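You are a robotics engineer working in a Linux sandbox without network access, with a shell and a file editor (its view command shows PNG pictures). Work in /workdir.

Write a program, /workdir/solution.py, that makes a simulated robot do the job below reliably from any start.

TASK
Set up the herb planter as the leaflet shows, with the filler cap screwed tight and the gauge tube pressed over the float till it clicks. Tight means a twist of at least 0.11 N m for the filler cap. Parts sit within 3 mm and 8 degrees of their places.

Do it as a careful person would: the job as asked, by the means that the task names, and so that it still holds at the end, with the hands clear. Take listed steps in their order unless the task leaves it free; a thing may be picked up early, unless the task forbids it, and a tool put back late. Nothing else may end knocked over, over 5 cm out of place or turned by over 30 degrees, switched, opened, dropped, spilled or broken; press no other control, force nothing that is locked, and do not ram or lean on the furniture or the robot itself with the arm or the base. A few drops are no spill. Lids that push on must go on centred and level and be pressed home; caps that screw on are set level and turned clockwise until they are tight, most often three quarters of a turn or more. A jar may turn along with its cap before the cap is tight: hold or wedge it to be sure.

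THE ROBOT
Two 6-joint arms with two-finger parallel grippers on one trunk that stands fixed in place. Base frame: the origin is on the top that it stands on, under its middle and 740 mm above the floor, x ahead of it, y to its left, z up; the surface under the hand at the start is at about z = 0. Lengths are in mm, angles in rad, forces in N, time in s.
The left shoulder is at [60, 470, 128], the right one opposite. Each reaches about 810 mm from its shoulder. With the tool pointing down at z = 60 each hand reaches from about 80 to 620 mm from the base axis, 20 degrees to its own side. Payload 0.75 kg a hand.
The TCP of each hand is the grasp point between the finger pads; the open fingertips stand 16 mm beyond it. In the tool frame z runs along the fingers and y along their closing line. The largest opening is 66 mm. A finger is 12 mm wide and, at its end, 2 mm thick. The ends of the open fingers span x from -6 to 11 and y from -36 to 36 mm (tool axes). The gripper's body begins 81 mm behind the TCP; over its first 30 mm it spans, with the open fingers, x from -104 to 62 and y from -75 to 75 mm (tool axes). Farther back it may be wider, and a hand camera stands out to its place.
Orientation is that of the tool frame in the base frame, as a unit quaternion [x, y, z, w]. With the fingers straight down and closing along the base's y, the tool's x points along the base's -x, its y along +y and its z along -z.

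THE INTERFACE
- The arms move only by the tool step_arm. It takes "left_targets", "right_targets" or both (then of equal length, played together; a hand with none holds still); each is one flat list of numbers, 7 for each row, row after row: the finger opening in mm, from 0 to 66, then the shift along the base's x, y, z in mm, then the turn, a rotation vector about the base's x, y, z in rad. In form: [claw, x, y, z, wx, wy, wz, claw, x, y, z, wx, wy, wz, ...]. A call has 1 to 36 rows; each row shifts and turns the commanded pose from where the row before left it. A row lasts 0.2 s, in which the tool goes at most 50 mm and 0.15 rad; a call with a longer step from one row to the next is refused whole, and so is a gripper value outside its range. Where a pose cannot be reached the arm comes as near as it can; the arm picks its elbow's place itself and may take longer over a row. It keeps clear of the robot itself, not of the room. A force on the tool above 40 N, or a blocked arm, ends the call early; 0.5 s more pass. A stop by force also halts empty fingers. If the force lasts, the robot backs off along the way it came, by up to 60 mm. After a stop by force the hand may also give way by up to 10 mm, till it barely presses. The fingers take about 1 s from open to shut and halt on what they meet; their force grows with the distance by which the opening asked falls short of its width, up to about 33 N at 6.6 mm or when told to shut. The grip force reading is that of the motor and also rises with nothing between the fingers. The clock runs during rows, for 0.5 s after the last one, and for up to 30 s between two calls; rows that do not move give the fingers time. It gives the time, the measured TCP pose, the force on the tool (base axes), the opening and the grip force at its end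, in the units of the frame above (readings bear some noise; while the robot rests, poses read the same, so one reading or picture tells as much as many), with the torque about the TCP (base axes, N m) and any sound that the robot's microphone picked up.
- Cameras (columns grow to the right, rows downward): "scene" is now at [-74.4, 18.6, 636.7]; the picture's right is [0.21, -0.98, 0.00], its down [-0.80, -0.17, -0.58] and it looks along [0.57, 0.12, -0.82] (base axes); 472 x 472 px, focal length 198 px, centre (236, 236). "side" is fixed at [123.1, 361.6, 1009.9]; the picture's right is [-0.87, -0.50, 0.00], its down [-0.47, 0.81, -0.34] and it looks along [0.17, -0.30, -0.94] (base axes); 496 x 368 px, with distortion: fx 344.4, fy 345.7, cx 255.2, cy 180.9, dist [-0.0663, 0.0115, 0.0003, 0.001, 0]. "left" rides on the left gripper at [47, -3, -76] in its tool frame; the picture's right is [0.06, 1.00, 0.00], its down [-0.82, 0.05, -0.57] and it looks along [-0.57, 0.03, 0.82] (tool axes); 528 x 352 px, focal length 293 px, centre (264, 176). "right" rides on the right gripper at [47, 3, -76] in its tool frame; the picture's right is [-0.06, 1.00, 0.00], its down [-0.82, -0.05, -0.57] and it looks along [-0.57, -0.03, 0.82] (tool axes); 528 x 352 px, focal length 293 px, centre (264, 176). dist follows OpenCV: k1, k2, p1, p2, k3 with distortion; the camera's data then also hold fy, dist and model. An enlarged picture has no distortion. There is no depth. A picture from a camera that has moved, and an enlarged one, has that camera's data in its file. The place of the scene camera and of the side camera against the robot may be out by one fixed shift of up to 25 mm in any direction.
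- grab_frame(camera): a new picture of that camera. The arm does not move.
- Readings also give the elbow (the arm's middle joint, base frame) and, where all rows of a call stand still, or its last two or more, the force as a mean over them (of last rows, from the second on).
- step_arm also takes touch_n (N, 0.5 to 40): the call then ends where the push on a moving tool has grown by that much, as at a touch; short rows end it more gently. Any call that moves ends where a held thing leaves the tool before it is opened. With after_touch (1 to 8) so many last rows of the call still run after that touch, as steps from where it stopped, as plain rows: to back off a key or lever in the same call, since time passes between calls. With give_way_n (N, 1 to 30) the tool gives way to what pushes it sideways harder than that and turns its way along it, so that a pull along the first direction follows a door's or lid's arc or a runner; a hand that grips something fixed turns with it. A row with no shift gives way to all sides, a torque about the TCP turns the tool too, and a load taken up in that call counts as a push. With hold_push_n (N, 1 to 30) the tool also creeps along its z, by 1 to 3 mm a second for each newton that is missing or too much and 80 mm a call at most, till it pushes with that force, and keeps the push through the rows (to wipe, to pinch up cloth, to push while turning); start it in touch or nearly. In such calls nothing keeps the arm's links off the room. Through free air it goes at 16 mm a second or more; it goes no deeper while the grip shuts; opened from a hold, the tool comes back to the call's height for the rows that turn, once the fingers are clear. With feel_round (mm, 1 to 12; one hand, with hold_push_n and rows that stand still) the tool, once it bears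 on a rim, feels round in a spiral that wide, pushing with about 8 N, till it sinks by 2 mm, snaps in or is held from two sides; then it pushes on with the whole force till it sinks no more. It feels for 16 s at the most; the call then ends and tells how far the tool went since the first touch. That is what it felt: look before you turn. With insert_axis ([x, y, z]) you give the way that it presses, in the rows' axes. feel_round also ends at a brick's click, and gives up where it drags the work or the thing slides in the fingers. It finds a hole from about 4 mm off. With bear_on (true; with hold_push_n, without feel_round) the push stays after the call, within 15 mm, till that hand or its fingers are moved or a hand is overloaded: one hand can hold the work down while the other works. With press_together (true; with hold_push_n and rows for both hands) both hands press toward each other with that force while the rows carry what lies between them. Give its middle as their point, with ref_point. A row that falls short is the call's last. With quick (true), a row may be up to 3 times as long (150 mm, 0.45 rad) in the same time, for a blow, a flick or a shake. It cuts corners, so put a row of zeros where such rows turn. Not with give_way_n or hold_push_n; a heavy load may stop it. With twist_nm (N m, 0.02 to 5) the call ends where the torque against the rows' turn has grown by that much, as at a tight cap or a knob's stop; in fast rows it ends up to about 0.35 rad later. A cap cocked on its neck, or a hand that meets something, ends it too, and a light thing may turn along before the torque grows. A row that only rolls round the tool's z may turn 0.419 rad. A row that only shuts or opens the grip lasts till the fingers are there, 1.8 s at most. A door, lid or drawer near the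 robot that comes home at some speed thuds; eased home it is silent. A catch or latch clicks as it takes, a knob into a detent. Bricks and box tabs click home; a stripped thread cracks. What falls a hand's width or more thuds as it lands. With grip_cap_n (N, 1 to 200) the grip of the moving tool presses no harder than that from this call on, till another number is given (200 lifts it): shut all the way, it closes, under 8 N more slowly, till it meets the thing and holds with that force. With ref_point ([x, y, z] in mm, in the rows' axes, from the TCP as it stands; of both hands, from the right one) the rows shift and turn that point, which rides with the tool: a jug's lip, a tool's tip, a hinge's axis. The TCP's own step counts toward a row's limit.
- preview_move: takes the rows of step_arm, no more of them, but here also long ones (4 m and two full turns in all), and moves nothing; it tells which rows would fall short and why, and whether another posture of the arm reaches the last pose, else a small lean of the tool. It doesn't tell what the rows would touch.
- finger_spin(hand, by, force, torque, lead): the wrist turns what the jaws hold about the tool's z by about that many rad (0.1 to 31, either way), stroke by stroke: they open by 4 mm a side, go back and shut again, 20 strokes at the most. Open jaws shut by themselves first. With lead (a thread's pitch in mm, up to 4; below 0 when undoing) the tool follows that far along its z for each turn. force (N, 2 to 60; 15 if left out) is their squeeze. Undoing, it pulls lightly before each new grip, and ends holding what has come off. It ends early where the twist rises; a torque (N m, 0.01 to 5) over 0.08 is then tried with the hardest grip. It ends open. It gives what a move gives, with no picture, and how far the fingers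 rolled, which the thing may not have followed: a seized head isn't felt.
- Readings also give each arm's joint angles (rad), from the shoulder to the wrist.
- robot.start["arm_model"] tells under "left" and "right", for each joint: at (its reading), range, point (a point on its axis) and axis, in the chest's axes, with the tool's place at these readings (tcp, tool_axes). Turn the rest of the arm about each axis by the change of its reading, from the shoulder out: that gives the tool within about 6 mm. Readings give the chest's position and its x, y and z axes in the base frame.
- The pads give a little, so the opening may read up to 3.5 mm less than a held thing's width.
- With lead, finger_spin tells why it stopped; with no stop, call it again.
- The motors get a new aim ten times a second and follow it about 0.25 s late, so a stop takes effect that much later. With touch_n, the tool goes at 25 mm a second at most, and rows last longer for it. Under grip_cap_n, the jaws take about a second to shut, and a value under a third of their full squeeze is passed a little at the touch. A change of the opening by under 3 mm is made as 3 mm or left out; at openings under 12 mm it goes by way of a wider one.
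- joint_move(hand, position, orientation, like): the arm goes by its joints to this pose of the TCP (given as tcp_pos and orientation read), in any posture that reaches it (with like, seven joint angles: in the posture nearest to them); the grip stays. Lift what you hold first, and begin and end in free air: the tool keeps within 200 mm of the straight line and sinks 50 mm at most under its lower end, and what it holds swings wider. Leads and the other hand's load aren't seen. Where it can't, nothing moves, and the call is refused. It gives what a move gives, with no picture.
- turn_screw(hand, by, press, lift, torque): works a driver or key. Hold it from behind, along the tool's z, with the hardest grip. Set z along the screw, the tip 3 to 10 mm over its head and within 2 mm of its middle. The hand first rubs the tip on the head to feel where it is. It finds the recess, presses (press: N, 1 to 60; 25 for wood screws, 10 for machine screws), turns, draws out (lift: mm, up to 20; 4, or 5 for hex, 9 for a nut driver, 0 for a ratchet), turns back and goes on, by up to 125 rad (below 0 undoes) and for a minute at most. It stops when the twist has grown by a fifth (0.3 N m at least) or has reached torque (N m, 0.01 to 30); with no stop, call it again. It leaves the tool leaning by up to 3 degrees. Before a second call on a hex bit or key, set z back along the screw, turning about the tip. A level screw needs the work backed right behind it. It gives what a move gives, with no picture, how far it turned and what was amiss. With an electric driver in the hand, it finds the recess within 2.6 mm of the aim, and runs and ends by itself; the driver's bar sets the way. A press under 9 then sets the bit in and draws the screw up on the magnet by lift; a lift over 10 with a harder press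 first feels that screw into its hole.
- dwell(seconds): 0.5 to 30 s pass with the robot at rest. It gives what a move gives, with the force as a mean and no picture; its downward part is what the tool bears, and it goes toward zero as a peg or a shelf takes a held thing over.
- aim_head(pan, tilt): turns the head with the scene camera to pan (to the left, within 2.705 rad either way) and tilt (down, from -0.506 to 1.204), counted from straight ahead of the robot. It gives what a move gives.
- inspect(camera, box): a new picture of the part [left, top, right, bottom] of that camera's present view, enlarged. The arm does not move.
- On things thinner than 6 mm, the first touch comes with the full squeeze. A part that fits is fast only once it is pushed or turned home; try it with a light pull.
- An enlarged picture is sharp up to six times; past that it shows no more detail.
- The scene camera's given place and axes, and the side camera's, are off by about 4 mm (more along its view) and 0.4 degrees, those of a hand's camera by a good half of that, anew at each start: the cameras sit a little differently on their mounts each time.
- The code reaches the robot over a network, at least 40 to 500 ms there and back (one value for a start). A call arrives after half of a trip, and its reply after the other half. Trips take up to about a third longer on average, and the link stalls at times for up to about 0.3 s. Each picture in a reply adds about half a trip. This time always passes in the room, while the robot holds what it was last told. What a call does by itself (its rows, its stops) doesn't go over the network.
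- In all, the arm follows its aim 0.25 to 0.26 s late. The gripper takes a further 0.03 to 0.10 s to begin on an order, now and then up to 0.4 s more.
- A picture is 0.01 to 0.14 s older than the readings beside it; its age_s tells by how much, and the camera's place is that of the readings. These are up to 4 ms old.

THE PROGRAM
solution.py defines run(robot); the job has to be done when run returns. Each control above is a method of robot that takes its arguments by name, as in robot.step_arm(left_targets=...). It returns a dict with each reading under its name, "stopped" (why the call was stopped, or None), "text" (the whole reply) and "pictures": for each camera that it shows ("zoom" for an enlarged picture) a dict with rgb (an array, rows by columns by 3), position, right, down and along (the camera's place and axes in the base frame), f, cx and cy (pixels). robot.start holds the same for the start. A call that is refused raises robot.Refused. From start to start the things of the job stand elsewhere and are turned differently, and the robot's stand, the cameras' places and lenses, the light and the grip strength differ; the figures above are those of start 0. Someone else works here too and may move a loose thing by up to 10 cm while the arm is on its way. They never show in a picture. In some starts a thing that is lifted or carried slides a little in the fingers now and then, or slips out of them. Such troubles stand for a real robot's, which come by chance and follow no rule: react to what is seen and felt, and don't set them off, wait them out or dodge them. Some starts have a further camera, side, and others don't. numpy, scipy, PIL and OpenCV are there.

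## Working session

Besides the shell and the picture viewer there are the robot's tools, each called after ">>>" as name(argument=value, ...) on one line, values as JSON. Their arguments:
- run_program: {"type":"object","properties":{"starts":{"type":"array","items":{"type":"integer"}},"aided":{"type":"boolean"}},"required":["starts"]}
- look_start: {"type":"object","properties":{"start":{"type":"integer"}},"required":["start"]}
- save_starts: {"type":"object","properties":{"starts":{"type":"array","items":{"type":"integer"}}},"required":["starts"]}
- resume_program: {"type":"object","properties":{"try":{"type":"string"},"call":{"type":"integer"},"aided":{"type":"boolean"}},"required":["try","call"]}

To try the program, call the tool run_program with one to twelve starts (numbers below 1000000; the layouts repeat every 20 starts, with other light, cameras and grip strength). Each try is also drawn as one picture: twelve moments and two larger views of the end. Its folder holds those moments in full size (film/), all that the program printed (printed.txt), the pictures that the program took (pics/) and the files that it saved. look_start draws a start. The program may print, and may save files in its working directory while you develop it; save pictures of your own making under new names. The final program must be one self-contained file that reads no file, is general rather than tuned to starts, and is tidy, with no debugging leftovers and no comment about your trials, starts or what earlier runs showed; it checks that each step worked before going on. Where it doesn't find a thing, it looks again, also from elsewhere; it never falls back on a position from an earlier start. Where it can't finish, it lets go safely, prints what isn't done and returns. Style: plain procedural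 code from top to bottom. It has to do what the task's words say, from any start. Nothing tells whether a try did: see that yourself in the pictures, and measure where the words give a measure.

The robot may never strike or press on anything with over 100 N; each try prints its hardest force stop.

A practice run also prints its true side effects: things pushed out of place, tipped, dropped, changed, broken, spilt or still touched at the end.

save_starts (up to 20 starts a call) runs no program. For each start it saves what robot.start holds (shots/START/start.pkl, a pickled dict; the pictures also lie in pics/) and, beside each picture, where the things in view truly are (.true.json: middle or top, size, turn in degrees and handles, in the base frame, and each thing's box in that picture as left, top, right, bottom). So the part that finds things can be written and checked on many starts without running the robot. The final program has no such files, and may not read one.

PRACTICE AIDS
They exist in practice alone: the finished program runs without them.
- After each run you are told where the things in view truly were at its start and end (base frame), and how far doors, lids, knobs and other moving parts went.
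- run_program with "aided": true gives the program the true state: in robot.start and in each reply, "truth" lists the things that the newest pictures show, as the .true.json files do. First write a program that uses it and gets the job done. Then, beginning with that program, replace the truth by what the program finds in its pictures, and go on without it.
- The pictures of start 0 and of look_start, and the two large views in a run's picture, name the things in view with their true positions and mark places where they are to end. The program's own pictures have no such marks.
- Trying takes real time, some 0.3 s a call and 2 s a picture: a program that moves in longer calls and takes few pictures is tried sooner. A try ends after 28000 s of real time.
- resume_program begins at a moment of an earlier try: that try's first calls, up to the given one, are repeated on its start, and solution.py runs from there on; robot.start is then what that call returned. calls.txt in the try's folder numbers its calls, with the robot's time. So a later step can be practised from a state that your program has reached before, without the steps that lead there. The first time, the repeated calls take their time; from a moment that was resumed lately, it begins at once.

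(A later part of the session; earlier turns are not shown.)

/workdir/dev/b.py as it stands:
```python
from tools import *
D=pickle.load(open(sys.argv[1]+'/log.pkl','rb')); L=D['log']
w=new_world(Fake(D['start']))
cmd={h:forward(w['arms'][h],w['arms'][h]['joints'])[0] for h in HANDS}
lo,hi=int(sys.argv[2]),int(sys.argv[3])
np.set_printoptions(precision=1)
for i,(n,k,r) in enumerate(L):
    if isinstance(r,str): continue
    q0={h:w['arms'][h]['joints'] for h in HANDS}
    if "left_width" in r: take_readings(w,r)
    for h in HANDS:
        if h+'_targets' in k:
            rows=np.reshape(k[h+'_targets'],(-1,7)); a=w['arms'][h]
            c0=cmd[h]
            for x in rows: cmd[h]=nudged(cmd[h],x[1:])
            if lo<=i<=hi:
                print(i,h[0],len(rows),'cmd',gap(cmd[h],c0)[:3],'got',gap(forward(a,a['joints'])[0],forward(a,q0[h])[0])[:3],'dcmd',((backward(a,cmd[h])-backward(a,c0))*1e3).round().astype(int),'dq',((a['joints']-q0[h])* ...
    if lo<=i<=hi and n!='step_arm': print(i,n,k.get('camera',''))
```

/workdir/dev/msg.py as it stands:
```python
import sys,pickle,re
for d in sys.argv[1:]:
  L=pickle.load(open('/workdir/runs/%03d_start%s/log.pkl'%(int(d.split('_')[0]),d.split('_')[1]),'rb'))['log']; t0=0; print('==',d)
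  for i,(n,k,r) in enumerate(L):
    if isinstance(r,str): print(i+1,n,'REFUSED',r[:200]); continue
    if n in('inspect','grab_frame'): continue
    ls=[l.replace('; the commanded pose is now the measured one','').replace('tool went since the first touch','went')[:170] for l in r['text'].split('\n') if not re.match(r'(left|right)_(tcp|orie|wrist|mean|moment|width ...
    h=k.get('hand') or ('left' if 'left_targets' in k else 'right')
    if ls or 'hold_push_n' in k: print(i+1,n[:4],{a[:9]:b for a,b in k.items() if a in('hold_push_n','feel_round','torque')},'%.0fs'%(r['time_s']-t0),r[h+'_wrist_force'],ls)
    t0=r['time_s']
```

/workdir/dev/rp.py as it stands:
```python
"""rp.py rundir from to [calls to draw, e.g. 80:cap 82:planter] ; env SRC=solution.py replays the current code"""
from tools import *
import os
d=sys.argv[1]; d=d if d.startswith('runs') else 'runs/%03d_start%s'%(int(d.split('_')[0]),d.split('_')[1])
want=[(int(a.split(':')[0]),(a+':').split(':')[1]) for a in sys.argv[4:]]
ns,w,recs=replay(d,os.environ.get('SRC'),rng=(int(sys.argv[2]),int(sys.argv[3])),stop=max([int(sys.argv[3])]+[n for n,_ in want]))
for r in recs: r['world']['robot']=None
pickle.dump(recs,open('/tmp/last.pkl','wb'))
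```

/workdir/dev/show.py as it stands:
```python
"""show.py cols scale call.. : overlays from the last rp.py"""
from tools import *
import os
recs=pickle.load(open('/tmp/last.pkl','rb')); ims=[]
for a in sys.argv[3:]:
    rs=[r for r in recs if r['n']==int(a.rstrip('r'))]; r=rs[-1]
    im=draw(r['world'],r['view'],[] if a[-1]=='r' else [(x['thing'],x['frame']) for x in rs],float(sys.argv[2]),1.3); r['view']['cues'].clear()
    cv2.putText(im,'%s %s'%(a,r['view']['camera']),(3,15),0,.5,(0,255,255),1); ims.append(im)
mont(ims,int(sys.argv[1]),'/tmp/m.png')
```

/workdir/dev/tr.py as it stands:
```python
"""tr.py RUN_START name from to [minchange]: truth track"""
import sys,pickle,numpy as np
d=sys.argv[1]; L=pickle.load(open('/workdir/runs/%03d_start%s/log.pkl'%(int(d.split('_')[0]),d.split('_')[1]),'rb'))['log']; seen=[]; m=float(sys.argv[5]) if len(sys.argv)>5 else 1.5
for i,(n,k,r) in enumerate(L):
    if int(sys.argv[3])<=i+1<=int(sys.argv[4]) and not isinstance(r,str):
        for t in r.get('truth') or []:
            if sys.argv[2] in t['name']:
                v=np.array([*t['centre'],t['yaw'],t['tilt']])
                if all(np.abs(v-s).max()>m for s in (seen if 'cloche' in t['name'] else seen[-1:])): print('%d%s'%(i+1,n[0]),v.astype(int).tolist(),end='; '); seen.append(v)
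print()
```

>>> run_program(starts=[108,110,111,115,112,113,118,103,100,101,105,107], aided=true)

```text
start 108: the program ran to its end; ended at 3222 s after 1189 calls; force stops 0; side effects: none; picture: runs/018_start108/film.png
truly, at the start (base frame, mm): herb planter middle [312.0, 92.0, 35.0], turned -83.0 degrees; orange basil pot middle [322.0, 329.0, 35.0], turned -87.0 degrees; orange basil marker middle [232.0, 420.0, 45.0], turned -87.0 degrees; small cloche middle [412.0, -182.0, 37.0], turned -89.0 degrees; blue parsley pot middle [237.0, 325.0, 35.0], turned -87.0 degrees; blue parsley marker middle [402.0, 428.0, 45.0], turned -87.0 degrees; small cloche middle [327.0, -183.0, 37.0], turned -89.0 degrees; yellow chives pot middle [407.0, 333.0, 35.0], turned -87.0 degrees; yellow chives marker middle [317.0, 424.0, 45.0], turned -87.0 degrees; small cloche middle [242.0, -184.0, 37.0], turned -89.0 degrees; red-tipped float middle [329.0, -278.0, 35.0], turned -89.0 degrees; gauge tube middle [414.0, -277.0, 38.0], turned -89.0 degrees; filler cap middle [244.0, -279.0, 13.0], turned -89.0 degrees; planter leaflet middle [582.0, 101.0, 133.0], turned -90.0 degrees; grey parts tray middle [328.0, -223.0, 8.0], turned -89.0 degrees; grey parts tray middle [320.0, 369.0, 10.0], turned -87.0 degrees
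truly, at the end (base frame, mm): herb planter middle [316.0, 105.0, 35.0], turned -82.0 degrees; orange basil pot middle [322.0, 329.0, 35.0], turned -87.0 degrees; orange basil marker middle [232.0, 420.0, 45.0], turned -87.0 degrees; small cloche middle [412.0, -182.0, 37.0], turned -89.0 degrees; blue parsley pot middle [237.0, 325.0, 35.0], turned -87.0 degrees; blue parsley marker middle [402.0, 428.0, 45.0], turned -87.0 degrees; small cloche middle [327.0, -183.0, 37.0], turned -89.0 degrees; yellow chives pot middle [407.0, 333.0, 35.0], turned -87.0 degrees; yellow chives marker middle [317.0, 424.0, 45.0], turned -87.0 degrees; small cloche middle [242.0, -184.0, 37.0], turned -89.0 degrees; red-tipped float middle [329.0, -278.0, 35.0], turned -89.0 degrees; gauge tube middle [414.0, -277.0, 38.0], turned -89.0 degrees; filler cap middle [305.0, -7.0, 64.0], turned 92.0 degrees; grey parts tray middle [328.0, -223.0, 8.0], turned -89.0 degrees; grey parts tray middle [320.0, 369.0, 10.0], turned -87.0 degrees
the cap does not get into its place
Not done: cap, orange pot, blue pot, yellow pot, orange marker, blue marker, yellow marker, cloche 1, cloche 2, cloche 3, float, tube

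start 110: the program ran to its end; ended at 1216 s after 688 calls; force stops 0; side effects: none; picture: runs/018_start110/film.png
truly, at the start (base frame, mm): herb planter middle [369.0, 110.0, 35.0], turned -104.0 degrees; orange basil pot middle [359.0, 383.0, 35.0], turned -89.0 degrees; orange basil marker middle [272.0, 476.0, 45.0], turned -89.0 degrees; small cloche middle [445.0, -174.0, 37.0], turned -89.0 degrees; blue parsley pot middle [274.0, 381.0, 35.0], turned -89.0 degrees; blue parsley marker middle [442.0, 479.0, 45.0], turned -89.0 degrees; small cloche middle [360.0, -175.0, 37.0], turned -89.0 degrees; yellow chives pot middle [444.0, 384.0, 35.0], turned -89.0 degrees; yellow chives marker middle [357.0, 478.0, 45.0], turned -89.0 degrees; small cloche middle [275.0, -177.0, 37.0], turned -89.0 degrees; red-tipped float middle [361.0, -270.0, 35.0], turned -89.0 degrees; gauge tube middle [446.0, -269.0, 38.0], turned -89.0 degrees; filler cap middle [276.0, -272.0, 13.0], turned -89.0 degrees; grey parts tray middle [360.0, -215.0, 8.0], turned -89.0 degrees; planter leaflet middle [626.0, 96.0, 133.0], turned -93.0 degrees; grey parts tray middle [358.0, 423.0, 10.0], turned -89.0 degrees
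truly, at the end (base frame, mm): herb planter middle [362.0, 108.0, 35.0], turned -106.0 degrees; orange basil pot middle [374.0, 214.0, 52.0], turned -95.0 degrees; orange basil marker middle [424.0, 199.0, 96.0], turned 74.0 degrees; small cloche middle [356.0, 146.0, 88.0], turned -28.0 degrees; blue parsley pot middle [356.0, 146.0, 52.0], turned -104.0 degrees; blue parsley marker middle [407.0, 131.0, 96.0], turned 75.0 degrees; small cloche middle [337.0, 79.0, 88.0], turned -39.0 degrees; yellow chives pot middle [337.0, 79.0, 52.0], turned -104.0 degrees; yellow chives marker middle [387.0, 64.0, 96.0], turned 74.0 degrees; small cloche middle [375.0, 214.0, 88.0], turned -39.0 degrees; red-tipped float middle [359.0, -6.0, 74.0], turned -18.0 degrees; gauge tube middle [359.0, -6.0, 89.0], turned -46.0 degrees; filler cap middle [306.0, 9.0, 65.0], turned -36.0 degrees; grey parts tray middle [359.0, -216.0, 8.0], turned -89.0 degrees; grey parts tray middle [357.0, 423.0, 10.0], turned -89.0 degrees

start 111: the program ran to its end; ended at 995 s after 605 calls; force stops 0; side effects: none; picture: runs/018_start111/film.png
truly, at the start (base frame, mm): herb planter middle [326.0, 110.0, 35.0], turned -76.0 degrees; orange basil pot middle [321.0, 352.0, 35.0], turned -89.0 degrees; orange basil marker middle [234.0, 445.0, 45.0], turned -89.0 degrees; small cloche middle [395.0, -150.0, 37.0], turned -90.0 degrees; blue parsley pot middle [236.0, 350.0, 35.0], turned -89.0 degrees; blue parsley marker middle [404.0, 449.0, 45.0], turned -89.0 degrees; small cloche middle [310.0, -150.0, 37.0], turned -90.0 degrees; yellow chives pot middle [406.0, 354.0, 35.0], turned -89.0 degrees; yellow chives marker middle [319.0, 447.0, 45.0],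 turned -89.0 degrees; small cloche middle [225.0, -150.0, 37.0], turned -90.0 degrees; red-tipped float middle [310.0, -245.0, 35.0], turned -90.0 degrees; gauge tube middle [395.0, -245.0, 38.0], turned -90.0 degrees; filler cap middle [225.0, -245.0, 13.0], turned -90.0 degrees; grey parts tray middle [310.0, -190.0, 8.0], turned -90.0 degrees; grey parts tray middle [320.0, 392.0, 10.0], turned -89.0 degrees
truly, at the end (base frame, mm): herb planter middle [320.0, 108.0, 35.0], turned -78.0 degrees; orange basil pot middle [282.0, 208.0, 52.0], turned -78.0 degrees; orange basil marker middle [335.0, 219.0, 96.0], turned -78.0 degrees; small cloche middle [296.0, 139.0, 88.0], turned -28.0 degrees; blue parsley pot middle [297.0, 139.0, 52.0], turned -77.0 degrees; blue parsley marker middle [349.0, 150.0, 96.0], turned -78.0 degrees; small cloche middle [312.0, 72.0, 88.0], turned -21.0 degrees; yellow chives pot middle [312.0, 72.0, 52.0], turned -71.0 degrees; yellow chives marker middle [363.0, 82.0, 96.0], turned -78.0 degrees; small cloche middle [282.0, 209.0, 88.0], turned -61.0 degrees; red-tipped float middle [371.0, 7.0, 74.0], turned -28.0 degrees; gauge tube middle [371.0, 7.0, 89.0], turned -75.0 degrees; filler cap middle [317.0, -5.0, 65.0], turned -33.0 degrees; grey parts tray middle [310.0, -191.0, 8.0], turned -90.0 degrees; grey parts tray middle [320.0, 392.0, 10.0], turned -89.0 degrees

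start 115: the program ran to its end; ended at 1090 s after 882 calls; force stops 0; side effects: none; picture: runs/018_start115/film.png
truly, at the start (base frame, mm): herb planter middle [349.0, 167.0, 35.0], turned 180.0 degrees; orange basil pot middle [373.0, 362.0, 35.0], turned -87.0 degrees; orange basil marker middle [283.0, 452.0, 45.0], turned -87.0 degrees; small cloche middle [448.0, -160.0, 37.0], turned -88.0 degrees; blue parsley pot middle [288.0, 358.0, 35.0], turned -87.0 degrees; blue parsley marker middle [453.0, 461.0, 45.0], turned -87.0 degrees; small cloche middle [363.0, -163.0, 37.0], turned -88.0 degrees; yellow chives pot middle [457.0, 366.0, 35.0], turned -87.0 degrees; yellow chives marker middle [368.0, 457.0, 45.0], turned -87.0 degrees; small cloche middle [278.0, -166.0, 37.0], turned -88.0 degrees; red-tipped float middle [366.0, -258.0, 35.0], turned -88.0 degrees; gauge tube middle [451.0, -255.0, 38.0], turned -88.0 degrees; filler cap middle [281.0, -261.0, 13.0], turned -88.0 degrees; planter leaflet middle [625.0, 71.0, 133.0], turned -92.0 degrees; grey parts tray middle [364.0, -203.0, 8.0], turned -88.0 degrees; grey parts tray middle [371.0, 402.0, 10.0], turned -87.0 degrees
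truly, at the end (base frame, mm): herb planter middle [349.0, 170.0, 35.0], turned 178.0 degrees; orange basil pot middle [455.0, 183.0, 52.0], turned -88.0 degrees; orange basil marker middle [453.0, 130.0, 96.0], turned -2.0 degrees; small cloche middle [314.0, 187.0, 88.0], turned -26.0 degrees; blue parsley pot middle [384.0, 186.0, 52.0], turned -89.0 degrees; blue parsley marker middle [383.0, 132.0, 96.0], turned -2.0 degrees; small cloche middle [385.0, 186.0, 88.0], turned -25.0 degrees; yellow chives pot middle [315.0, 187.0, 52.0], turned -75.0 degrees; yellow chives marker middle [313.0, 135.0, 96.0], turned -2.0 degrees; small cloche middle [456.0, 184.0, 88.0], turned -22.0 degrees; red-tipped float middle [239.0, 145.0, 74.0], turned -18.0 degrees; gauge tube middle [238.0, 145.0, 89.0], turned -5.0 degrees; filler cap middle [240.0, 200.0, 65.0], turned -8.0 degrees; grey parts tray middle [364.0, -203.0, 8.0], turned -88.0 degrees; grey parts tray middle [368.0, 402.0, 10.0], turned -87.0 degrees; planter leaflet middle [625.0, 71.0, 133.0], turned -92.0 degrees
yellow pot: it is not where it was

start 112: the program ran to its end; ended at 312 s after 235 calls; force stops 9, the hardest at 50 N; side effects: none; picture: runs/018_start112/film.png
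truly, at the start (base frame, mm): herb planter middle [334.0, 60.0, 35.0], turned -79.0 degrees; orange basil pot middle [314.0, 312.0, 35.0], turned -84.0 degrees; orange basil marker middle [220.0, 398.0, 45.0], turned -84.0 degrees; small cloche middle [420.0, -227.0, 37.0], turned -92.0 degrees; blue parsley pot middle [229.0, 304.0, 35.0], turned -84.0 degrees; blue parsley marker middle [390.0, 415.0, 45.0], turned -84.0 degrees; small cloche middle [335.0, -225.0, 37.0], turned -92.0 degrees; yellow chives pot middle [399.0, 320.0, 35.0], turned -84.0 degrees; yellow chives marker middle [305.0, 407.0, 45.0], turned -84.0 degrees; small cloche middle [250.0, -222.0, 37.0], turned -92.0 degrees; red-tipped float middle [332.0, -320.0, 35.0], turned -92.0 degrees; gauge tube middle [417.0, -322.0, 38.0], turned -92.0 degrees; filler cap middle [247.0, -317.0, 13.0], turned -92.0 degrees; grey parts tray middle [310.0, 352.0, 10.0], turned -84.0 degrees; grey parts tray middle [334.0, -265.0, 8.0], turned -92.0 degrees
truly, at the end (base frame, mm): herb planter middle [334.0, 60.0, 35.0], turned -79.0 degrees; orange basil pot middle [314.0, 312.0, 35.0], turned -84.0 degrees; orange basil marker middle [220.0, 398.0, 45.0], turned -84.0 degrees; small cloche middle [417.0, -224.0, 37.0], turned -93.0 degrees; blue parsley pot middle [229.0, 304.0, 35.0], turned -84.0 degrees; blue parsley marker middle [390.0, 415.0, 45.0], turned -84.0 degrees; small cloche middle [332.0, -219.0, 37.0], turned -93.0 degrees; yellow chives pot middle [399.0, 320.0, 35.0], turned -84.0 degrees; yellow chives marker middle [305.0, 407.0, 45.0], turned -84.0 degrees; small cloche middle [247.0, -214.0, 37.0], turned -93.0 degrees; red-tipped float middle [326.0, -314.0, 35.0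], turned -93.0 degrees; gauge tube middle [411.0, -319.0, 38.0], turned -93.0 degrees; filler cap middle [242.0, -309.0, 13.0], turned -93.0 degrees; grey parts tray middle [330.0, -259.0, 8.0], turned -93.0 degrees; grey parts tray middle [310.0, 352.0, 10.0], turned -84.0 degrees
cap: it is not where it was
cap: stopped in row 4 (right hand): the force on the tool passed its limit at 41 N (the readings are from after the stop); the commanded pose is now the measured one
cap: stopped in row 4 (right hand): the force on the tool passed its limit at 43 N (the readings are from after the stop); the commanded pose is now the measured one
cap: stopped in row 3 (right hand): the force on the tool passed its limit at 40 N (the readings are from after the stop); the commanded pose is now the measured one
cap: stopped in row 4 (right hand): the force on the tool passed its limit at 46 N (the readings are from after the stop); the commanded pose is now the measured one
cap: stopped in row 3 (right hand): the force on the tool passed its limit at 48 N (the readings are from after the stop); the commanded pose is now the measured one
cap: stopped in row 4 (right hand): the force on the tool passed its limit at 40 N (the readings are from after the stop); the commanded pose is now the measured one
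cap: stopped in row 3 (right hand): the force on the tool passed its limit at 50 N (the readings are from after the stop); the commanded pose is now the measured one
cap: stopped in row 3 (right hand): the force on the tool passed its limit at 41 N (the readings are from after the stop); the commanded pose is now the measured one
cap: stopped in row 3 (right hand): the force on the tool passed its limit at 45 N (the readings are from after the stop); the commanded pose is now the measured one
the cap does not get into its place
Not done: cap, orange pot, blue pot, yellow pot, orange marker, blue marker, yellow marker, cloche 1, cloche 2, cloche 3, float, tube

start 113: the program ran to its end; ended at 1511 s after 933 calls; force stops 0; side effects: none; picture: runs/018_start113/film.png
truly, at the start (base frame, mm): herb planter middle [345.0, 120.0, 35.0], turned 10.0 degrees; orange basil pot middle [370.0, 335.0, 35.0], turned -92.0 degrees; orange basil marker middle [287.0, 432.0, 45.0], turned -92.0 degrees; small cloche middle [451.0, -217.0, 37.0], turned -84.0 degrees; blue parsley pot middle [285.0, 337.0, 35.0], turned -92.0 degrees; blue parsley marker middle [457.0, 428.0, 45.0], turned -92.0 degrees; small cloche middle [366.0, -225.0, 37.0], turned -84.0 degrees; yellow chives pot middle [455.0, 333.0, 35.0], turned -92.0 degrees; yellow chives marker middle [372.0, 430.0, 45.0], turned -92.0 degrees; small cloche middle [281.0, -234.0, 37.0], turned -84.0 degrees; red-tipped float middle [375.0, -320.0, 35.0], turned -84.0 degrees; gauge tube middle [460.0, -311.0, 38.0], turned -84.0 degrees; filler cap middle [291.0, -328.0, 13.0], turned -84.0 degrees; grey parts tray middle [370.0, -265.0, 8.0], turned -84.0 degrees; planter leaflet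 middle [624.0, 89.0, 133.0], turned -90.0 degrees; grey parts tray middle [371.0, 375.0, 10.0], turned -92.0 degrees
truly, at the end (base frame, mm): herb planter middle [346.0, 120.0, 35.0], turned 10.0 degrees; orange basil pot middle [245.0, 85.0, 52.0], turned -100.0 degrees; orange basil marker middle [236.0, 137.0, 96.0], turned 10.0 degrees; small cloche middle [315.0, 98.0, 88.0], turned -25.0 degrees; blue parsley pot middle [315.0, 98.0, 52.0], turned -80.0 degrees; blue parsley marker middle [305.0, 150.0, 96.0], turned 11.0 degrees; small cloche middle [246.0, 85.0, 88.0], turned -100.0 degrees; yellow chives pot middle [383.0, 110.0, 52.0], turned -75.0 degrees; yellow chives marker middle [374.0, 163.0, 96.0], turned 11.0 degrees; small cloche middle [382.0, 110.0, 88.0], turned -43.0 degrees; red-tipped float middle [448.0, 169.0, 74.0], turned 36.0 degrees; gauge tube middle [180.0, -23.0, 33.0], turned -28.0 degrees; filler cap middle [459.0, 115.0, 65.0], turned -36.0 degrees; grey parts tray middle [370.0, -265.0, 8.0], turned -84.0 degrees; grey parts tray middle [370.0, 375.0, 10.0], turned -91.0 degrees
blue pot: it is not where it was
cloche 2: it is not where it was
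tube: it is not where it was
tube: it is not where it was
tube: the tube is not to be seen
tube: it is not where it was
tube: it is not where it was
tube: it is not where it was
tube: it is not where it was
tube: it is not where it was
tube: it is not where it was
the tube does not get into its place
Not done: tube

start 118: the program ran to its end; ended at 788 s after 653 calls; force stops 0; side effects: none; picture: runs/018_start118/film.png
truly, at the start (base frame, mm): herb planter middle [332.0, -4.0, 35.0], turned -97.0 degrees; orange basil pot middle [321.0, 268.0, 35.0], turned -87.0 degrees; orange basil marker middle [232.0, 358.0, 45.0], turned -87.0 degrees; small cloche middle [414.0, -286.0, 37.0], turned -97.0 degrees; blue parsley pot middle [236.0, 263.0, 35.0], turned -87.0 degrees; blue parsley marker middle [401.0, 367.0, 45.0], turned -87.0 degrees; small cloche middle [330.0, -276.0, 37.0], turned -97.0 degrees; yellow chives pot middle [406.0, 272.0, 35.0], turned -87.0 degrees; yellow chives marker middle [316.0, 363.0, 45.0], turned -87.0 degrees; small cloche middle [245.0, -265.0, 37.0], turned -97.0 degrees; red-tipped float middle [318.0, -370.0, 35.0], turned -97.0 degrees; gauge tube middle [402.0, -380.0, 38.0], turned -97.0 degrees; filler cap middle [234.0, -359.0, 13.0], turned -97.0 degrees; grey parts tray middle [319.0, 308.0, 10.0], turned -87.0 degrees; grey parts tray middle [325.0, -315.0, 8.0], turned -97.0 degrees
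truly, at the end (base frame, mm): herb planter middle [327.0, -3.0, 35.0], turned -99.0 degrees; orange basil pot middle [328.0, 103.0, 52.0], turned -90.0 degrees; orange basil marker middle [380.0, 95.0, 96.0], turned -98.0 degrees; small cloche middle [304.0, -36.0, 88.0], turned -50.0 degrees; blue parsley pot middle [317.0, 35.0, 52.0], turned -86.0 degrees; blue parsley marker middle [369.0, 26.0, 96.0], turned -98.0 degrees; small cloche middle [317.0, 35.0, 88.0], turned -66.0 degrees; yellow chives pot middle [305.0, -36.0, 52.0], turned -111.0 degrees; yellow chives marker middle [358.0, -44.0, 96.0], turned -98.0 degrees; small cloche middle [329.0, 104.0, 88.0], turned -39.0 degrees; red-tipped float middle [338.0, -116.0, 74.0], turned -66.0 degrees; gauge tube middle [338.0, -116.0, 89.0], turned -54.0 degrees; filler cap middle [284.0, -108.0, 65.0], turned -44.0 degrees; grey parts tray middle [325.0, -316.0, 8.0], turned -97.0 degrees; grey parts tray middle [319.0, 307.0, 10.0], turned -87.0 degrees
yellow marker: it is not where it was

start 103: the program ran to its end; ended at 913 s after 671 calls; force stops 0; side effects: none; picture: runs/018_start103/film.png
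truly, at the start (base frame, mm): herb planter middle [387.0, 110.0, 35.0], turned -98.0 degrees; orange basil pot middle [368.0, 348.0, 35.0], turned -92.0 degrees; orange basil marker middle [286.0, 446.0, 45.0], turned -92.0 degrees; small cloche middle [445.0, -150.0, 37.0], turned -90.0 degrees; blue parsley pot middle [283.0, 351.0, 35.0], turned -92.0 degrees; blue parsley marker middle [456.0, 440.0, 45.0], turned -92.0 degrees; small cloche middle [360.0, -150.0, 37.0], turned -90.0 degrees; yellow chives pot middle [453.0, 345.0, 35.0], turned -92.0 degrees; yellow chives marker middle [371.0, 443.0, 45.0], turned -92.0 degrees; small cloche middle [275.0, -150.0, 37.0], turned -90.0 degrees; red-tipped float middle [360.0, -245.0, 35.0], turned -90.0 degrees; gauge tube middle [445.0, -245.0, 38.0], turned -90.0 degrees; filler cap middle [275.0, -245.0, 13.0], turned -90.0 degrees; grey parts tray middle [360.0, -190.0, 8.0], turned -90.0 degrees; planter leaflet middle [621.0, 138.0, 133.0], turned -88.0 degrees; grey parts tray middle [369.0, 388.0, 10.0], turned -92.0 degrees
truly, at the end (base frame, mm): herb planter middle [380.0, 110.0, 35.0], turned -101.0 degrees; orange basil pot middle [384.0, 216.0, 52.0], turned -90.0 degrees; orange basil marker middle [436.0, 206.0, 96.0], turned -101.0 degrees; small cloche middle [370.0, 148.0, 88.0], turned -14.0 degrees; blue parsley pot middle [370.0, 148.0, 52.0], turned -98.0 degrees; blue parsley marker middle [423.0, 137.0, 96.0], turned 80.0 degrees; small cloche middle [357.0, 80.0, 88.0], turned -34.0 degrees; yellow chives pot middle [358.0, 79.0, 52.0], turned -101.0 degrees; yellow chives marker middle [410.0, 69.0, 96.0], turned 79.0 degrees; small cloche middle [384.0, 216.0, 88.0], turned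 -39.0 degrees; red-tipped float middle [388.0, -4.0, 74.0], turned -23.0 degrees; gauge tube middle [388.0, -3.0, 89.0], turned -62.0 degrees; filler cap middle [334.0, 7.0, 65.0], turned -71.0 degrees; grey parts tray middle [360.0, -191.0, 8.0], turned -90.0 degrees; grey parts tray middle [367.0, 388.0, 10.0], turned -92.0 degrees

start 100: the program ran to its end; ended at 1070 s after 785 calls; force stops 0; side effects: none; picture: runs/018_start100/film.png
truly, at the start (base frame, mm): herb planter middle [397.0, 97.0, 35.0], turned 109.0 degrees; orange basil pot middle [358.0, 384.0, 35.0], turned -90.0 degrees; orange basil marker middle [272.0, 478.0, 45.0], turned -90.0 degrees; small cloche middle [464.0, -182.0, 37.0], turned -98.0 degrees; blue parsley pot middle [273.0, 383.0, 35.0], turned -90.0 degrees; blue parsley marker middle [442.0, 480.0, 45.0], turned -90.0 degrees; small cloche middle [380.0, -169.0, 37.0], turned -98.0 degrees; yellow chives pot middle [443.0, 385.0, 35.0], turned -90.0 degrees; yellow chives marker middle [357.0, 479.0, 45.0], turned -90.0 degrees; small cloche middle [296.0, -157.0, 37.0], turned -98.0 degrees; red-tipped float middle [366.0, -263.0, 35.0], turned -98.0 degrees; gauge tube middle [450.0, -276.0, 38.0], turned -98.0 degrees; filler cap middle [282.0, -251.0, 13.0], turned -98.0 degrees; grey parts tray middle [374.0, -209.0, 8.0], turned -98.0 degrees; planter leaflet middle [629.0, 114.0, 133.0], turned -90.0 degrees; grey parts tray middle [358.0, 424.0, 10.0], turned -90.0 degrees
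truly, at the end (base frame, mm): herb planter middle [396.0, 98.0, 35.0], turned 109.0 degrees; orange basil pot middle [447.0, 4.0, 52.0], turned -149.0 degrees; orange basil marker middle [397.0, -14.0, 96.0], turned 109.0 degrees; small cloche middle [398.0, 136.0, 88.0], turned -20.0 degrees; blue parsley pot middle [422.0, 70.0, 52.0], turned -69.0 degrees; blue parsley marker middle [373.0, 52.0, 96.0], turned 109.0 degrees; small cloche middle [423.0, 71.0, 88.0], turned -42.0 degrees; yellow chives pot middle [399.0, 136.0, 52.0], turned -71.0 degrees; yellow chives marker middle [350.0, 118.0, 96.0], turned 109.0 degrees; small cloche middle [447.0, 4.0, 88.0], turned -88.0 degrees; red-tipped float middle [332.0, 192.0, 74.0], turned -16.0 degrees; gauge tube middle [332.0, 192.0, 89.0], turned 4.0 degrees; filler cap middle [384.0, 210.0, 65.0], turned 21.0 degrees; grey parts tray middle [357.0, 424.0, 10.0], turned -89.0 degrees; grey parts tray middle [374.0, -209.0, 8.0], turned -98.0 degrees

start 101: the program ran to its end; ended at 1233 s after 726 calls; force stops 0; side effects: none; picture: runs/018_start101/film.png
truly, at the start (base frame, mm): herb planter middle [370.0, 114.0, 35.0], turned -96.0 degrees; orange basil pot middle [368.0, 365.0, 35.0], turned -84.0 degrees; orange basil marker middle [273.0, 450.0, 45.0], turned -84.0 degrees; small cloche middle [458.0, -167.0, 37.0], turned -94.0 degrees; blue parsley pot middle [284.0, 356.0, 35.0], turned -84.0 degrees; blue parsley marker middle [442.0, 469.0, 45.0], turned -84.0 degrees; small cloche middle [373.0, -161.0, 37.0], turned -94.0 degrees; yellow chives pot middle [453.0, 374.0, 35.0], turned -84.0 degrees; yellow chives marker middle [358.0, 460.0, 45.0], turned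 -84.0 degrees; small cloche middle [289.0, -155.0, 37.0], turned -94.0 degrees; red-tipped float middle [367.0, -256.0, 35.0], turned -94.0 degrees; gauge tube middle [452.0, -261.0, 38.0], turned -94.0 degrees; filler cap middle [282.0, -250.0, 13.0], turned -94.0 degrees; grey parts tray middle [371.0, -201.0, 8.0], turned -94.0 degrees; grey parts tray middle [364.0, 405.0, 10.0], turned -84.0 degrees; planter leaflet middle [621.0, 96.0, 133.0], turned -90.0 degrees
truly, at the end (base frame, mm): herb planter middle [363.0, 115.0, 35.0], turned -99.0 degrees; orange basil pot middle [362.0, 221.0, 52.0], turned -79.0 degrees; orange basil marker middle [415.0, 213.0, 96.0], turned -98.0 degrees; small cloche middle [343.0, 82.0, 88.0], turned -27.0 degrees; blue parsley pot middle [353.0, 152.0, 52.0], turned -92.0 degrees; blue parsley marker middle [404.0, 144.0, 96.0], turned -99.0 degrees; small cloche middle [362.0, 220.0, 88.0], turned -30.0 degrees; yellow chives pot middle [342.0, 82.0, 52.0], turned -91.0 degrees; yellow chives marker middle [394.0, 75.0, 96.0], turned -98.0 degrees; small cloche middle [352.0, 152.0, 88.0], turned -40.0 degrees; red-tipped float middle [375.0, 2.0, 74.0], turned -74.0 degrees; gauge tube middle [375.0, 2.0, 89.0], turned -68.0 degrees; filler cap middle [320.0, 10.0, 65.0], turned -66.0 degrees; grey parts tray middle [370.0, -201.0, 8.0], turned -94.0 degrees; grey parts tray middle [362.0, 405.0, 10.0], turned -83.0 degrees

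start 105: the program ran to its end; ended at 1309 s after 836 calls; force stops 0; side effects: none; picture: runs/018_start105/film.png
truly, at the start (base frame, mm): herb planter middle [291.0, 128.0, 35.0], turned -7.0 degrees; orange basil pot middle [365.0, 345.0, 35.0], turned -93.0 degrees; orange basil marker middle [286.0, 445.0, 45.0], turned -93.0 degrees; small cloche middle [445.0, -150.0, 37.0], turned -90.0 degrees; blue parsley pot middle [280.0, 350.0, 35.0], turned -93.0 degrees; blue parsley marker middle [455.0, 436.0, 45.0], turned -93.0 degrees; small cloche middle [360.0, -150.0, 37.0], turned -90.0 degrees; yellow chives pot middle [450.0, 341.0, 35.0], turned -93.0 degrees; yellow chives marker middle [370.0, 440.0, 45.0], turned -93.0 degrees; small cloche middle [275.0, -150.0, 37.0], turned -90.0 degrees; red-tipped float middle [360.0, -245.0, 35.0], turned -90.0 degrees; gauge tube middle [445.0, -245.0, 38.0], turned -90.0 degrees; filler cap middle [275.0, -245.0, 13.0], turned -90.0 degrees; grey parts tray middle [360.0, -190.0, 8.0], turned -90.0 degrees; planter leaflet middle [630.0, 104.0, 133.0], turned -90.0 degrees; grey parts tray middle [367.0, 385.0, 10.0], turned -93.0 degrees
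truly, at the end (base frame, mm): herb planter middle [373.0, 171.0, 35.0], turned -6.0 degrees; orange basil pot middle [266.0, 166.0, 52.0], turned -113.0 degrees; orange basil marker middle [273.0, 219.0, 96.0], turned -6.0 degrees; small cloche middle [337.0, 159.0, 88.0], turned -39.0 degrees; blue parsley pot middle [337.0, 159.0, 52.0], turned -101.0 degrees; blue parsley marker middle [343.0, 211.0, 96.0], turned -6.0 degrees; small cloche middle [266.0, 166.0, 88.0], turned -45.0 degrees; yellow chives pot middle [406.0, 151.0, 52.0], turned -104.0 degrees; yellow chives marker middle [412.0, 205.0, 96.0], turned -6.0 degrees; small cloche middle [407.0, 150.0, 88.0], turned -37.0 degrees; red-tipped float middle [485.0, 189.0, 74.0], turned -20.0 degrees; gauge tube middle [486.0, 188.0, 89.0], turned -21.0 degrees; filler cap middle [480.0, 134.0, 65.0], turned -10.0 degrees; grey parts tray middle [360.0, -190.0, 8.0], turned -90.0 degrees; grey parts tray middle [365.0, 385.0, 10.0], turned -93.0 degrees

start 107: the program ran to its end; ended at 980 s after 773 calls; force stops 0; side effects: none; picture: runs/018_start107/film.png
truly, at the start (base frame, mm): herb planter middle [293.0, 181.0, 35.0], turned -2.0 degrees; orange basil pot middle [360.0, 358.0, 35.0], turned -89.0 degrees; orange basil marker middle [273.0, 451.0, 45.0], turned -89.0 degrees; small cloche middle [445.0, -150.0, 37.0], turned -90.0 degrees; blue parsley pot middle [275.0, 356.0, 35.0], turned -89.0 degrees; blue parsley marker middle [443.0, 455.0, 45.0], turned -89.0 degrees; small cloche middle [360.0, -150.0, 37.0], turned -90.0 degrees; yellow chives pot middle [445.0, 360.0, 35.0], turned -89.0 degrees; yellow chives marker middle [358.0, 453.0, 45.0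], turned -89.0 degrees; small cloche middle [275.0, -150.0, 37.0], turned -90.0 degrees; red-tipped float middle [360.0, -245.0, 35.0], turned -90.0 degrees; gauge tube middle [445.0, -245.0, 38.0], turned -90.0 degrees; filler cap middle [275.0, -245.0, 13.0], turned -90.0 degrees; grey parts tray middle [360.0, -190.0, 8.0], turned -90.0 degrees; planter leaflet middle [610.0, 122.0, 133.0], turned -89.0 degrees; grey parts tray middle [359.0, 398.0, 10.0], turned -89.0 degrees
truly, at the end (base frame, mm): herb planter middle [295.0, 184.0, 35.0], turned -1.0 degrees; orange basil pot middle [188.0, 169.0, 52.0], turned -104.0 degrees; orange basil marker middle [190.0, 222.0, 96.0], turned -1.0 degrees; small cloche middle [329.0, 167.0, 88.0], turned -32.0 degrees; blue parsley pot middle [260.0, 167.0, 52.0], turned -84.0 degrees; blue parsley marker middle [260.0, 221.0, 96.0], turned -1.0 degrees; small cloche middle [260.0, 167.0, 88.0], turned -49.0 degrees; yellow chives pot middle [329.0, 167.0, 52.0], turned -89.0 degrees; yellow chives marker middle [330.0, 221.0, 96.0], turned 0.0 degrees; small cloche middle [188.0, 169.0, 88.0], turned -19.0 degrees; red-tipped float middle [404.0, 211.0, 74.0], turned -16.0 degrees; gauge tube middle [405.0, 211.0, 89.0], turned -16.0 degrees; filler cap middle [404.0, 156.0, 65.0], turned 16.0 degrees; grey parts tray middle [360.0, -190.0, 8.0], turned -90.0 degrees; grey parts tray middle [358.0, 398.0, 10.0], turned -88.0 degrees
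tube: stopped in row 8 (right hand): the held thing left the tool; the commanded pose is now the measured one
```

```bash
cd /workdir; python3 dev/msg.py 18_108 | sed -n 6,22p | cut -c1-200; python3 dev/tr.py 18_108 "herb planter" 50 160 0.5; python3 dev/tr.py 18_108 "filler" 50 160 0.5; echo; head -45 runs/018_start112/trace.txt | cut -c1-260
```

```text
105 fing {'torque': 0.17} 8s [1.0, 1.6, -0.3] ['strokes: 2']
111 fing {'torque': 0.17} 8s [2.2, 1.7, -0.7] ['strokes: 2']
118 fing {'torque': 0.17} 8s [-1.1, -1.7, -0.8] ['strokes: 2']
122 fing {'torque': 0.17} 8s [-1.1, -1.5, 0.2] ['strokes: 2']
129 fing {'torque': 0.17} 8s [2.0, 3.7, -0.2] ['strokes: 2']
135 fing {'torque': 0.17} 8s [-1.3, -1.0, -0.3] ['strokes: 2']
142 fing {'torque': 0.17} 8s [-0.2, 1.1, -1.9] ['strokes: 2']
148 fing {'torque': 0.17} 9s [0.0, 0.5, 0.5] ['strokes: 2']
154 fing {'torque': 0.17} 8s [1.6, 2.1, -0.7] ['strokes: 2']
161 fing {'torque': 0.17} 8s [0.2, 0.4, -0.9] ['strokes: 2']
166 fing {'torque': 0.17} 8s [-1.4, -2.9, -0.1] ['strokes: 2']
173 fing {'torque': 0.17} 8s [1.7, 3.7, 0.8] ['strokes: 2']
179 fing {'torque': 0.17} 8s [-1.6, -1.9, 0.5] ['strokes: 2']
201 fing {'torque': 0.17} 7s [1.0, 2.6, 0.7] ['strokes: 2']
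207 fing {'torque': 0.17} 8s [1.7, 1.1, -0.5] ['strokes: 2']
214 fing {'torque': 0.17} 8s [0.0, -0.2, 0.3] ['strokes: 2']
220 fing {'torque': 0.17} 8s [0.8, 2.5, 0.8] ['strokes: 2']
50s [312, 92, 35, -83, 0]; 65s [311, 92, 35, -83, 0]; 72s [306, 91, 35, -85, 0]; 105f [305, 90, 35, -85, 0]; 122f [305, 89, 35, -85, 0]; 
50s [301, -20, 121, -46, 0]; 52s [302, -20, 90, -46, 0]; 58s [299, -20, 80, -46, 0]; 60s [300, -25, 72, -38, 20]; 65s [298, -21, 71, -37, 0]; 72s [289, -20, 84, -36, 1]; 74s [288, -20, 127, -36, 1]; 75s [302, -21, 129, 64, 13]; 77s [292, -20, 97, 63, 14]; 83s [292, -22, 86, 63, 13]; 85s [292, -21, 77, 63, 11]; 88g [292, -20, 77, 63, 11]; 90f [295, -36, 70, -21, 26]; 93s [302, -26, 71, -16, 27]; 96f [290, -32, 71, -93, 28]; 99s [292, -28, 71, -84, 30]; 100s [292, -28, 71, -85, 30]; 101f [289, -21, 64, -169, 0]; 105f [288, -22, 64, 105, 0]; 111f [289, -22, 64, 19, 0]; 118f [288, -22, 64, -66, 0]; 122f [288, -23, 64, -147, 0]; 129f [288, -23, 64, 125, 0]; 135f [288, -22, 64, 38, 0]; 142f [288, -22, 64, -47, 0]; 148f [288, -23, 64, -133, 0]; 154f [288, -23, 64, 140, 0]; 


3 s:
4 s: pl 0.98 s14 0.3 |
5 s:
6 s:
7 s:
8 s:
9 s:
11 l: pl 0.95 s2 13.0 | left 0.96 s2 3.6 |
13 l: pl 0.97 s4 1.9 | left 0.86 s1 0.1 |
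15 l: pl 0.97 s5 1.6 | left 0.61 s4 0.1 |
17 l: left 0.85 s2 0.0 | orangeP 0.97 s7 5.1 z5.0 l0.3 err(6 -1 0) t0 | orangeM 0.95 s3 0.3 z5.0 l0.4 err(6 -0 -0) t0 | NO blueP 0.56 s-1 0.0 | blueM 0.96 s10 0.3 z5.0 l0.5 err(5 -2 0) t0 | yellowP 0.88 s2 0.4 z5.1 l0.7 err(4 -1 0) t0 | yellowM 0.90 s4 0.3 z4.
19 l: pl 0.79 s2 0.6 | left 0.85 s1 0.0 | orangeP 0.83 s5 0.9 z5.2 l0.3 err(4 -1 0) t0 | blueP 0.89 s2 0.4 z5.2 l0.1 err(4 -1 0) t0 | blueM 0.95 s5 0.7 z4.8 l0.7 err(5 -2 -0) t0 | yellowP 0.77 s4 0.3 z5.3 l0.8 err(4 -2 0) t0 | yellowM 0.93 s9 1.0 z4.6 l0.5 err
21 l: pl 0.96 s3 1.5 | left 0.80 s1 0.0 | orangeP 0.87 s5 0.2 z5.2 l0.2 err(3 -2 0) t0 | orangeM 0.95 s2 0.2 z4.9 l0.5 err(4 -1 -0) t0 | blueP 0.87 s4 0.1 z5.2 l0.1 err(4 -2 0) t0 | blueM 0.69 s4 0.2 z4.8 l0.8 err(4 -3 -0) t0 | yellowP 0.91 s1 0.1 z5.3 l0.8 er
23 l: pl 0.86 s4 1.7 | left 0.85 s2 0.1 | orangeP 0.75 s3 0.5 z5.3 l0.2 err(5 -3 0) t0 | orangeM 0.85 s0 0.1 z4.8 l0.6 err(5 -2 -0) t0 | blueP 0.68 s1 0.2 z5.2 l0.1 err(5 -2 0) t0 | NO blueM 0.76 s-1 0.0 | yellowP 0.78 s4 0.2 z5.4 l0.6 err(4 -3 0) t0 | NO yell
25 r: pl 0.92 s7 24.2 | right 0.82 s28 5.2 |
27 r: pl 0.94 s33/0.94 s12 3.7 | right 0.89 s6 0.2 |
29 r: pl 0.95 s82/0.96 s17 10.1 | NO right 0.79 s609 0.0 |
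31 r: pl 0.89 s9 8.0 | NO right 0.82 s656 0.0 | cap 0.71 s20 5.4 z5.6 l0.2 err(-6 -3 1) t0 | float 0.91 s9 1.5 z4.7 l0.1 err(-7 -4 -1) t0 | NO tube 0.45 s-1 0.0 | cloche 1 0.65 s2 1.0 z4.8 l0.2 err(-6 -5 -0) t0 | cloche 2 0.68 s3 0.9 z4.7 l0.2 err(-6 -4 -0) t0
33 r: NO pl 0.47 s-1 0.0 | right 0.86 s3 0.2 | float 0.86 s4 1.8 z5.0 l0.2 err(-8 -4 -1) t0 | tube 0.45 s1 0.3 z5.1 l0.3 err(-7 -6 0) t0 | cloche 1 0.71 s5 0.8 z5.1 l0.4 err(-7 -5 0) t0 | cloche 2 0.76 s2 0.4 z4.7 l0.3 err(-7 -4 -0) t0 | cloche 3 0.68 s7 0.7 z
35 r: right 0.88 s3 0.0 | cap 0.62 s27 4.9 z6.3 l0.2 err(-7 -1 1) t0 | float 0.82 s29 1.4 z5.3 l0.3 err(-7 -3 -0) t0 | tube 0.26 s1 0.2 z4.9 l0.3 err(-6 -5 -0) t0 | cloche 1 0.57 s6 0.7 z5.1 l0.5 err(-6 -4 0) t0 | cloche 2 0.61 s4 0.3 z4.7 l0.4 err(-6 -3 -0) t
37 r: pl 0.76 s101/0.77 s36 9.4 | right 0.87 s4 0.0 | cloche 1 0.59 s20 4.4 z5.5 l0.6 err(-3 -2 0) t0 | cloche 2 0.79 s10 1.2 z5.1 l0.5 err(-3 -0 0) t0 | cloche 3 0.74 s9 1.2 z4.9 l0.5 err(-2 1 -0) t0 |
37 ## grasp right cap
40 r: NO cap 0.51 s-1 0.0 |
40 >> cap: it is not where it was
43 ## search cap
44 s: pl 0.98 s3 0.3 |
45 s: pl 0.97 s3 0.1 | NO cap 0.11 s-1 0.0 |
46 l: pl 0.88 s11 0.7 | NO cap 0.33 s-1 0.0 |
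47 r: pl 0.83 s13 1.4 | NO cap 0.00 s-1 0.0 |
48 s:
49 s:
50 s:
51 s:
52 s:
53 s:
54 s:
55 s:
56 s:
57 s:
58 s:
58 ## grasp right cap
61 r: cap 0.63 s481/0.68 s43 35.4 z-2.2 l0.2 err(4 -0 -7) t0 |
63 r: cap 0.56 s2 2.2 z-0.5 l0.1 err(3 -0 -5) t0 |
65 !!   stopped in row 4 (right hand): the force on the tool passed its limit 
```

```bash
cd /workdir && awk '$1>=40 && $1<=92' runs/018_start108/trace.txt | cut -c1-150; python3 dev/b.py runs/018_start108 56 66 | cut -c1-200;  python3 dev/rp.py 18_108 90 90 >/dev/null; python3 dev/show.py 3 1.1 57 59 62 63 87 88
```

```text
41 r: cap 0.57 s1 0.6 z5.8 l0.4 err(5 0 1) t0 |
43 r: cap 0.61 s1 0.4 z5.8 l0.4 err(5 0 1) t0 |
45 r: cap 0.62 s2 0.2 z5.8 l0.3 err(5 0 1) t0 |
48 r: cap 0.74 s2 0.9 z35.3 l0.4 err(5 0 0) t0 |
48 ## place right cap planter
51 s: pl 0.98 s6 0.0 |
53 s: pl 0.98 s3 0.0 |
54 s: pl 0.96 s1 0.0 | NO cap  0.0 |
55 l: pl 0.88 s20 1.2 |
56 l: pl 0.83 s4 0.1 | cap 0.56 s1 0.8 z82.3 l0.7 at(-0.1 1.6) err(5 -0 0) t0 |
57 r: pl 0.89 s2 0.7 | cap 0.67 s1 0.0 z82.2 l0.7 at(0.3 1.5) err(5 -1 0) t0 |
59 r: pl 0.92 s1 0.1 | cap 0.75 s1 0.1 z71.7 l0.0 at(-1.0 -1.0) err(5 0 -0) t0 |
61 l: pl 0.91 s3 0.5 |
62 l: pl 0.85 s4 0.0 | NO cap 0.30 s-1 0.0 |
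63 r: pl 0.89 s3 0.5 | cap 0.65 s99/0.94 s8 3.4 z62.7 l14.8 at(2.2 -0.5) err(5 0 -1) t20 |
63 == cap right OUT beside 2.3 above 0.4 lean 14.8
65 !! feel  
66 s: pl 0.97 s2 1.3 |
67 s: pl 0.95 s1 0.0 | NO cap  0.0 |
68 l: pl 0.90 s8 0.4 |
69 l: pl 0.81 s4 0.1 | NO cap 0.36 s-1 0.0 |
70 r: pl 0.86 s1 0.4 | cap 0.47 s7 0.7 z57.3 l14.3 at(-5.3 -0.1) err(5 3 -6) t0 |
70 == cap right OUT beside 5.3 above -5.1 lean 14.3
73 r: cap 0.45 s5 0.3 z70.9 l12.9 at(-6.5 -9.0) err(5 3 -5) t1 |
73 ## place right cap planter
76 s: pl 0.98 s2047/0.98 s3 5.3 |
78 s: pl 0.98 s1 0.0 |
79 s: pl 0.97 s1 0.0 | NO cap  0.0 |
80 l: pl 0.93 s3 0.0 |
81 l: pl 0.91 s3 0.0 | NO cap 0.47 s-1 0.0 |
82 r: pl 0.93 s3 0.6 | cap 0.55 s9 0.7 z82.2 l0.9 at(-0.9 0.4) err(3 -1 -7) t14 |
84 r: pl 0.93 s3 0.5 | cap 0.69 s13 1.1 z70.8 l2.4 at(0.9 -0.8) err(2 -1 -7) t13 |
86 l: pl 0.93 s1 0.2 |
87 l: pl 0.86 s3 0.1 | NO cap 0.04 s-1 0.0 |
88 r: pl 0.93 s3 0.5 | cap 0.75 s9 0.8 z62.2 l0.4 at(-0.6 0.8) err(3 -1 -7) t11 |
88 == cap right IN beside 1.0 above -0.2 lean 0.4
88 == cap right IN beside 1.0 above -0.2 lean 0.4
88 ## screw_tight right cap planter
91 s: pl 0.97 s1 0.2 |
92 l: pl 0.91 s1 0.0 |
56 grab_frame right
57 r 5 cmd [ -1.1   0.  -10.2] got [ -2.6   0.8 -10.5] dcmd [ -5   6  25  18 -29  -2] dq [  0   5  26  14 -31  -1] lag [  4   0   7 -11 -13   8] F [0 2 1] 
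58 grab_frame right
59 r 6 cmd [  0.5  -0.3 -10.5] got [  0.5  -0.  -10.6] dcmd [ -1   8  21   0 -29  -2] dq [ -1   7  24   1 -33  -2] lag [  4   1   5 -12  -9   8] F [1 0 1] 
60 inspect left
61 inspect left
62 grab_frame right
63 r 3 cmd [-0.1  1.8  7.1] got [-0.4  0.2 -0.4] dcmd [  2 -12  -3  -1  -1   3] dq [-1  0  2  4 -2 -2] lag [  7 -10  -1 -17  -7  13] F [ 0 -1  0] 
64 r 2 cmd [0. 0. 0.] got [-2.2  6.6 -5.8] dcmd [0 0 0 0 0 0] dq [ 14  17 -10 -11 -15  24] lag [ -7 -27   9  -6   8 -11] F [1 0 9] 
65 inspect scene
66 inspect scene
```

View /tmp/m.png

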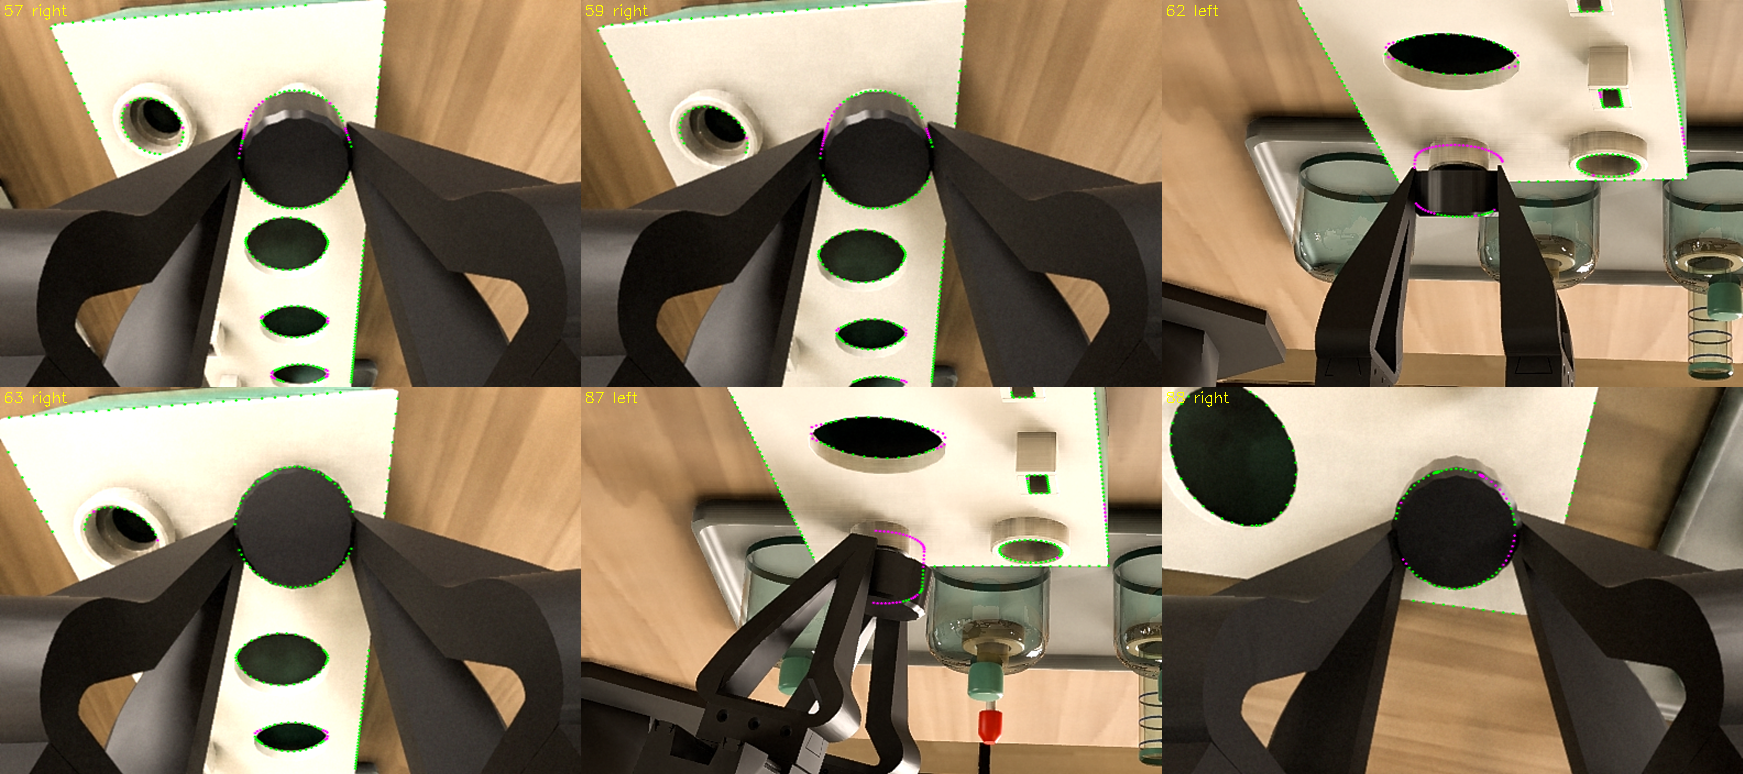

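```bash
cd /workdir && python3 dev/rp.py 18_112 66 66 >/dev/null; python3 dev/show.py 3 1.1 25 29 33 40 61 63
```

```text
(no output)
```

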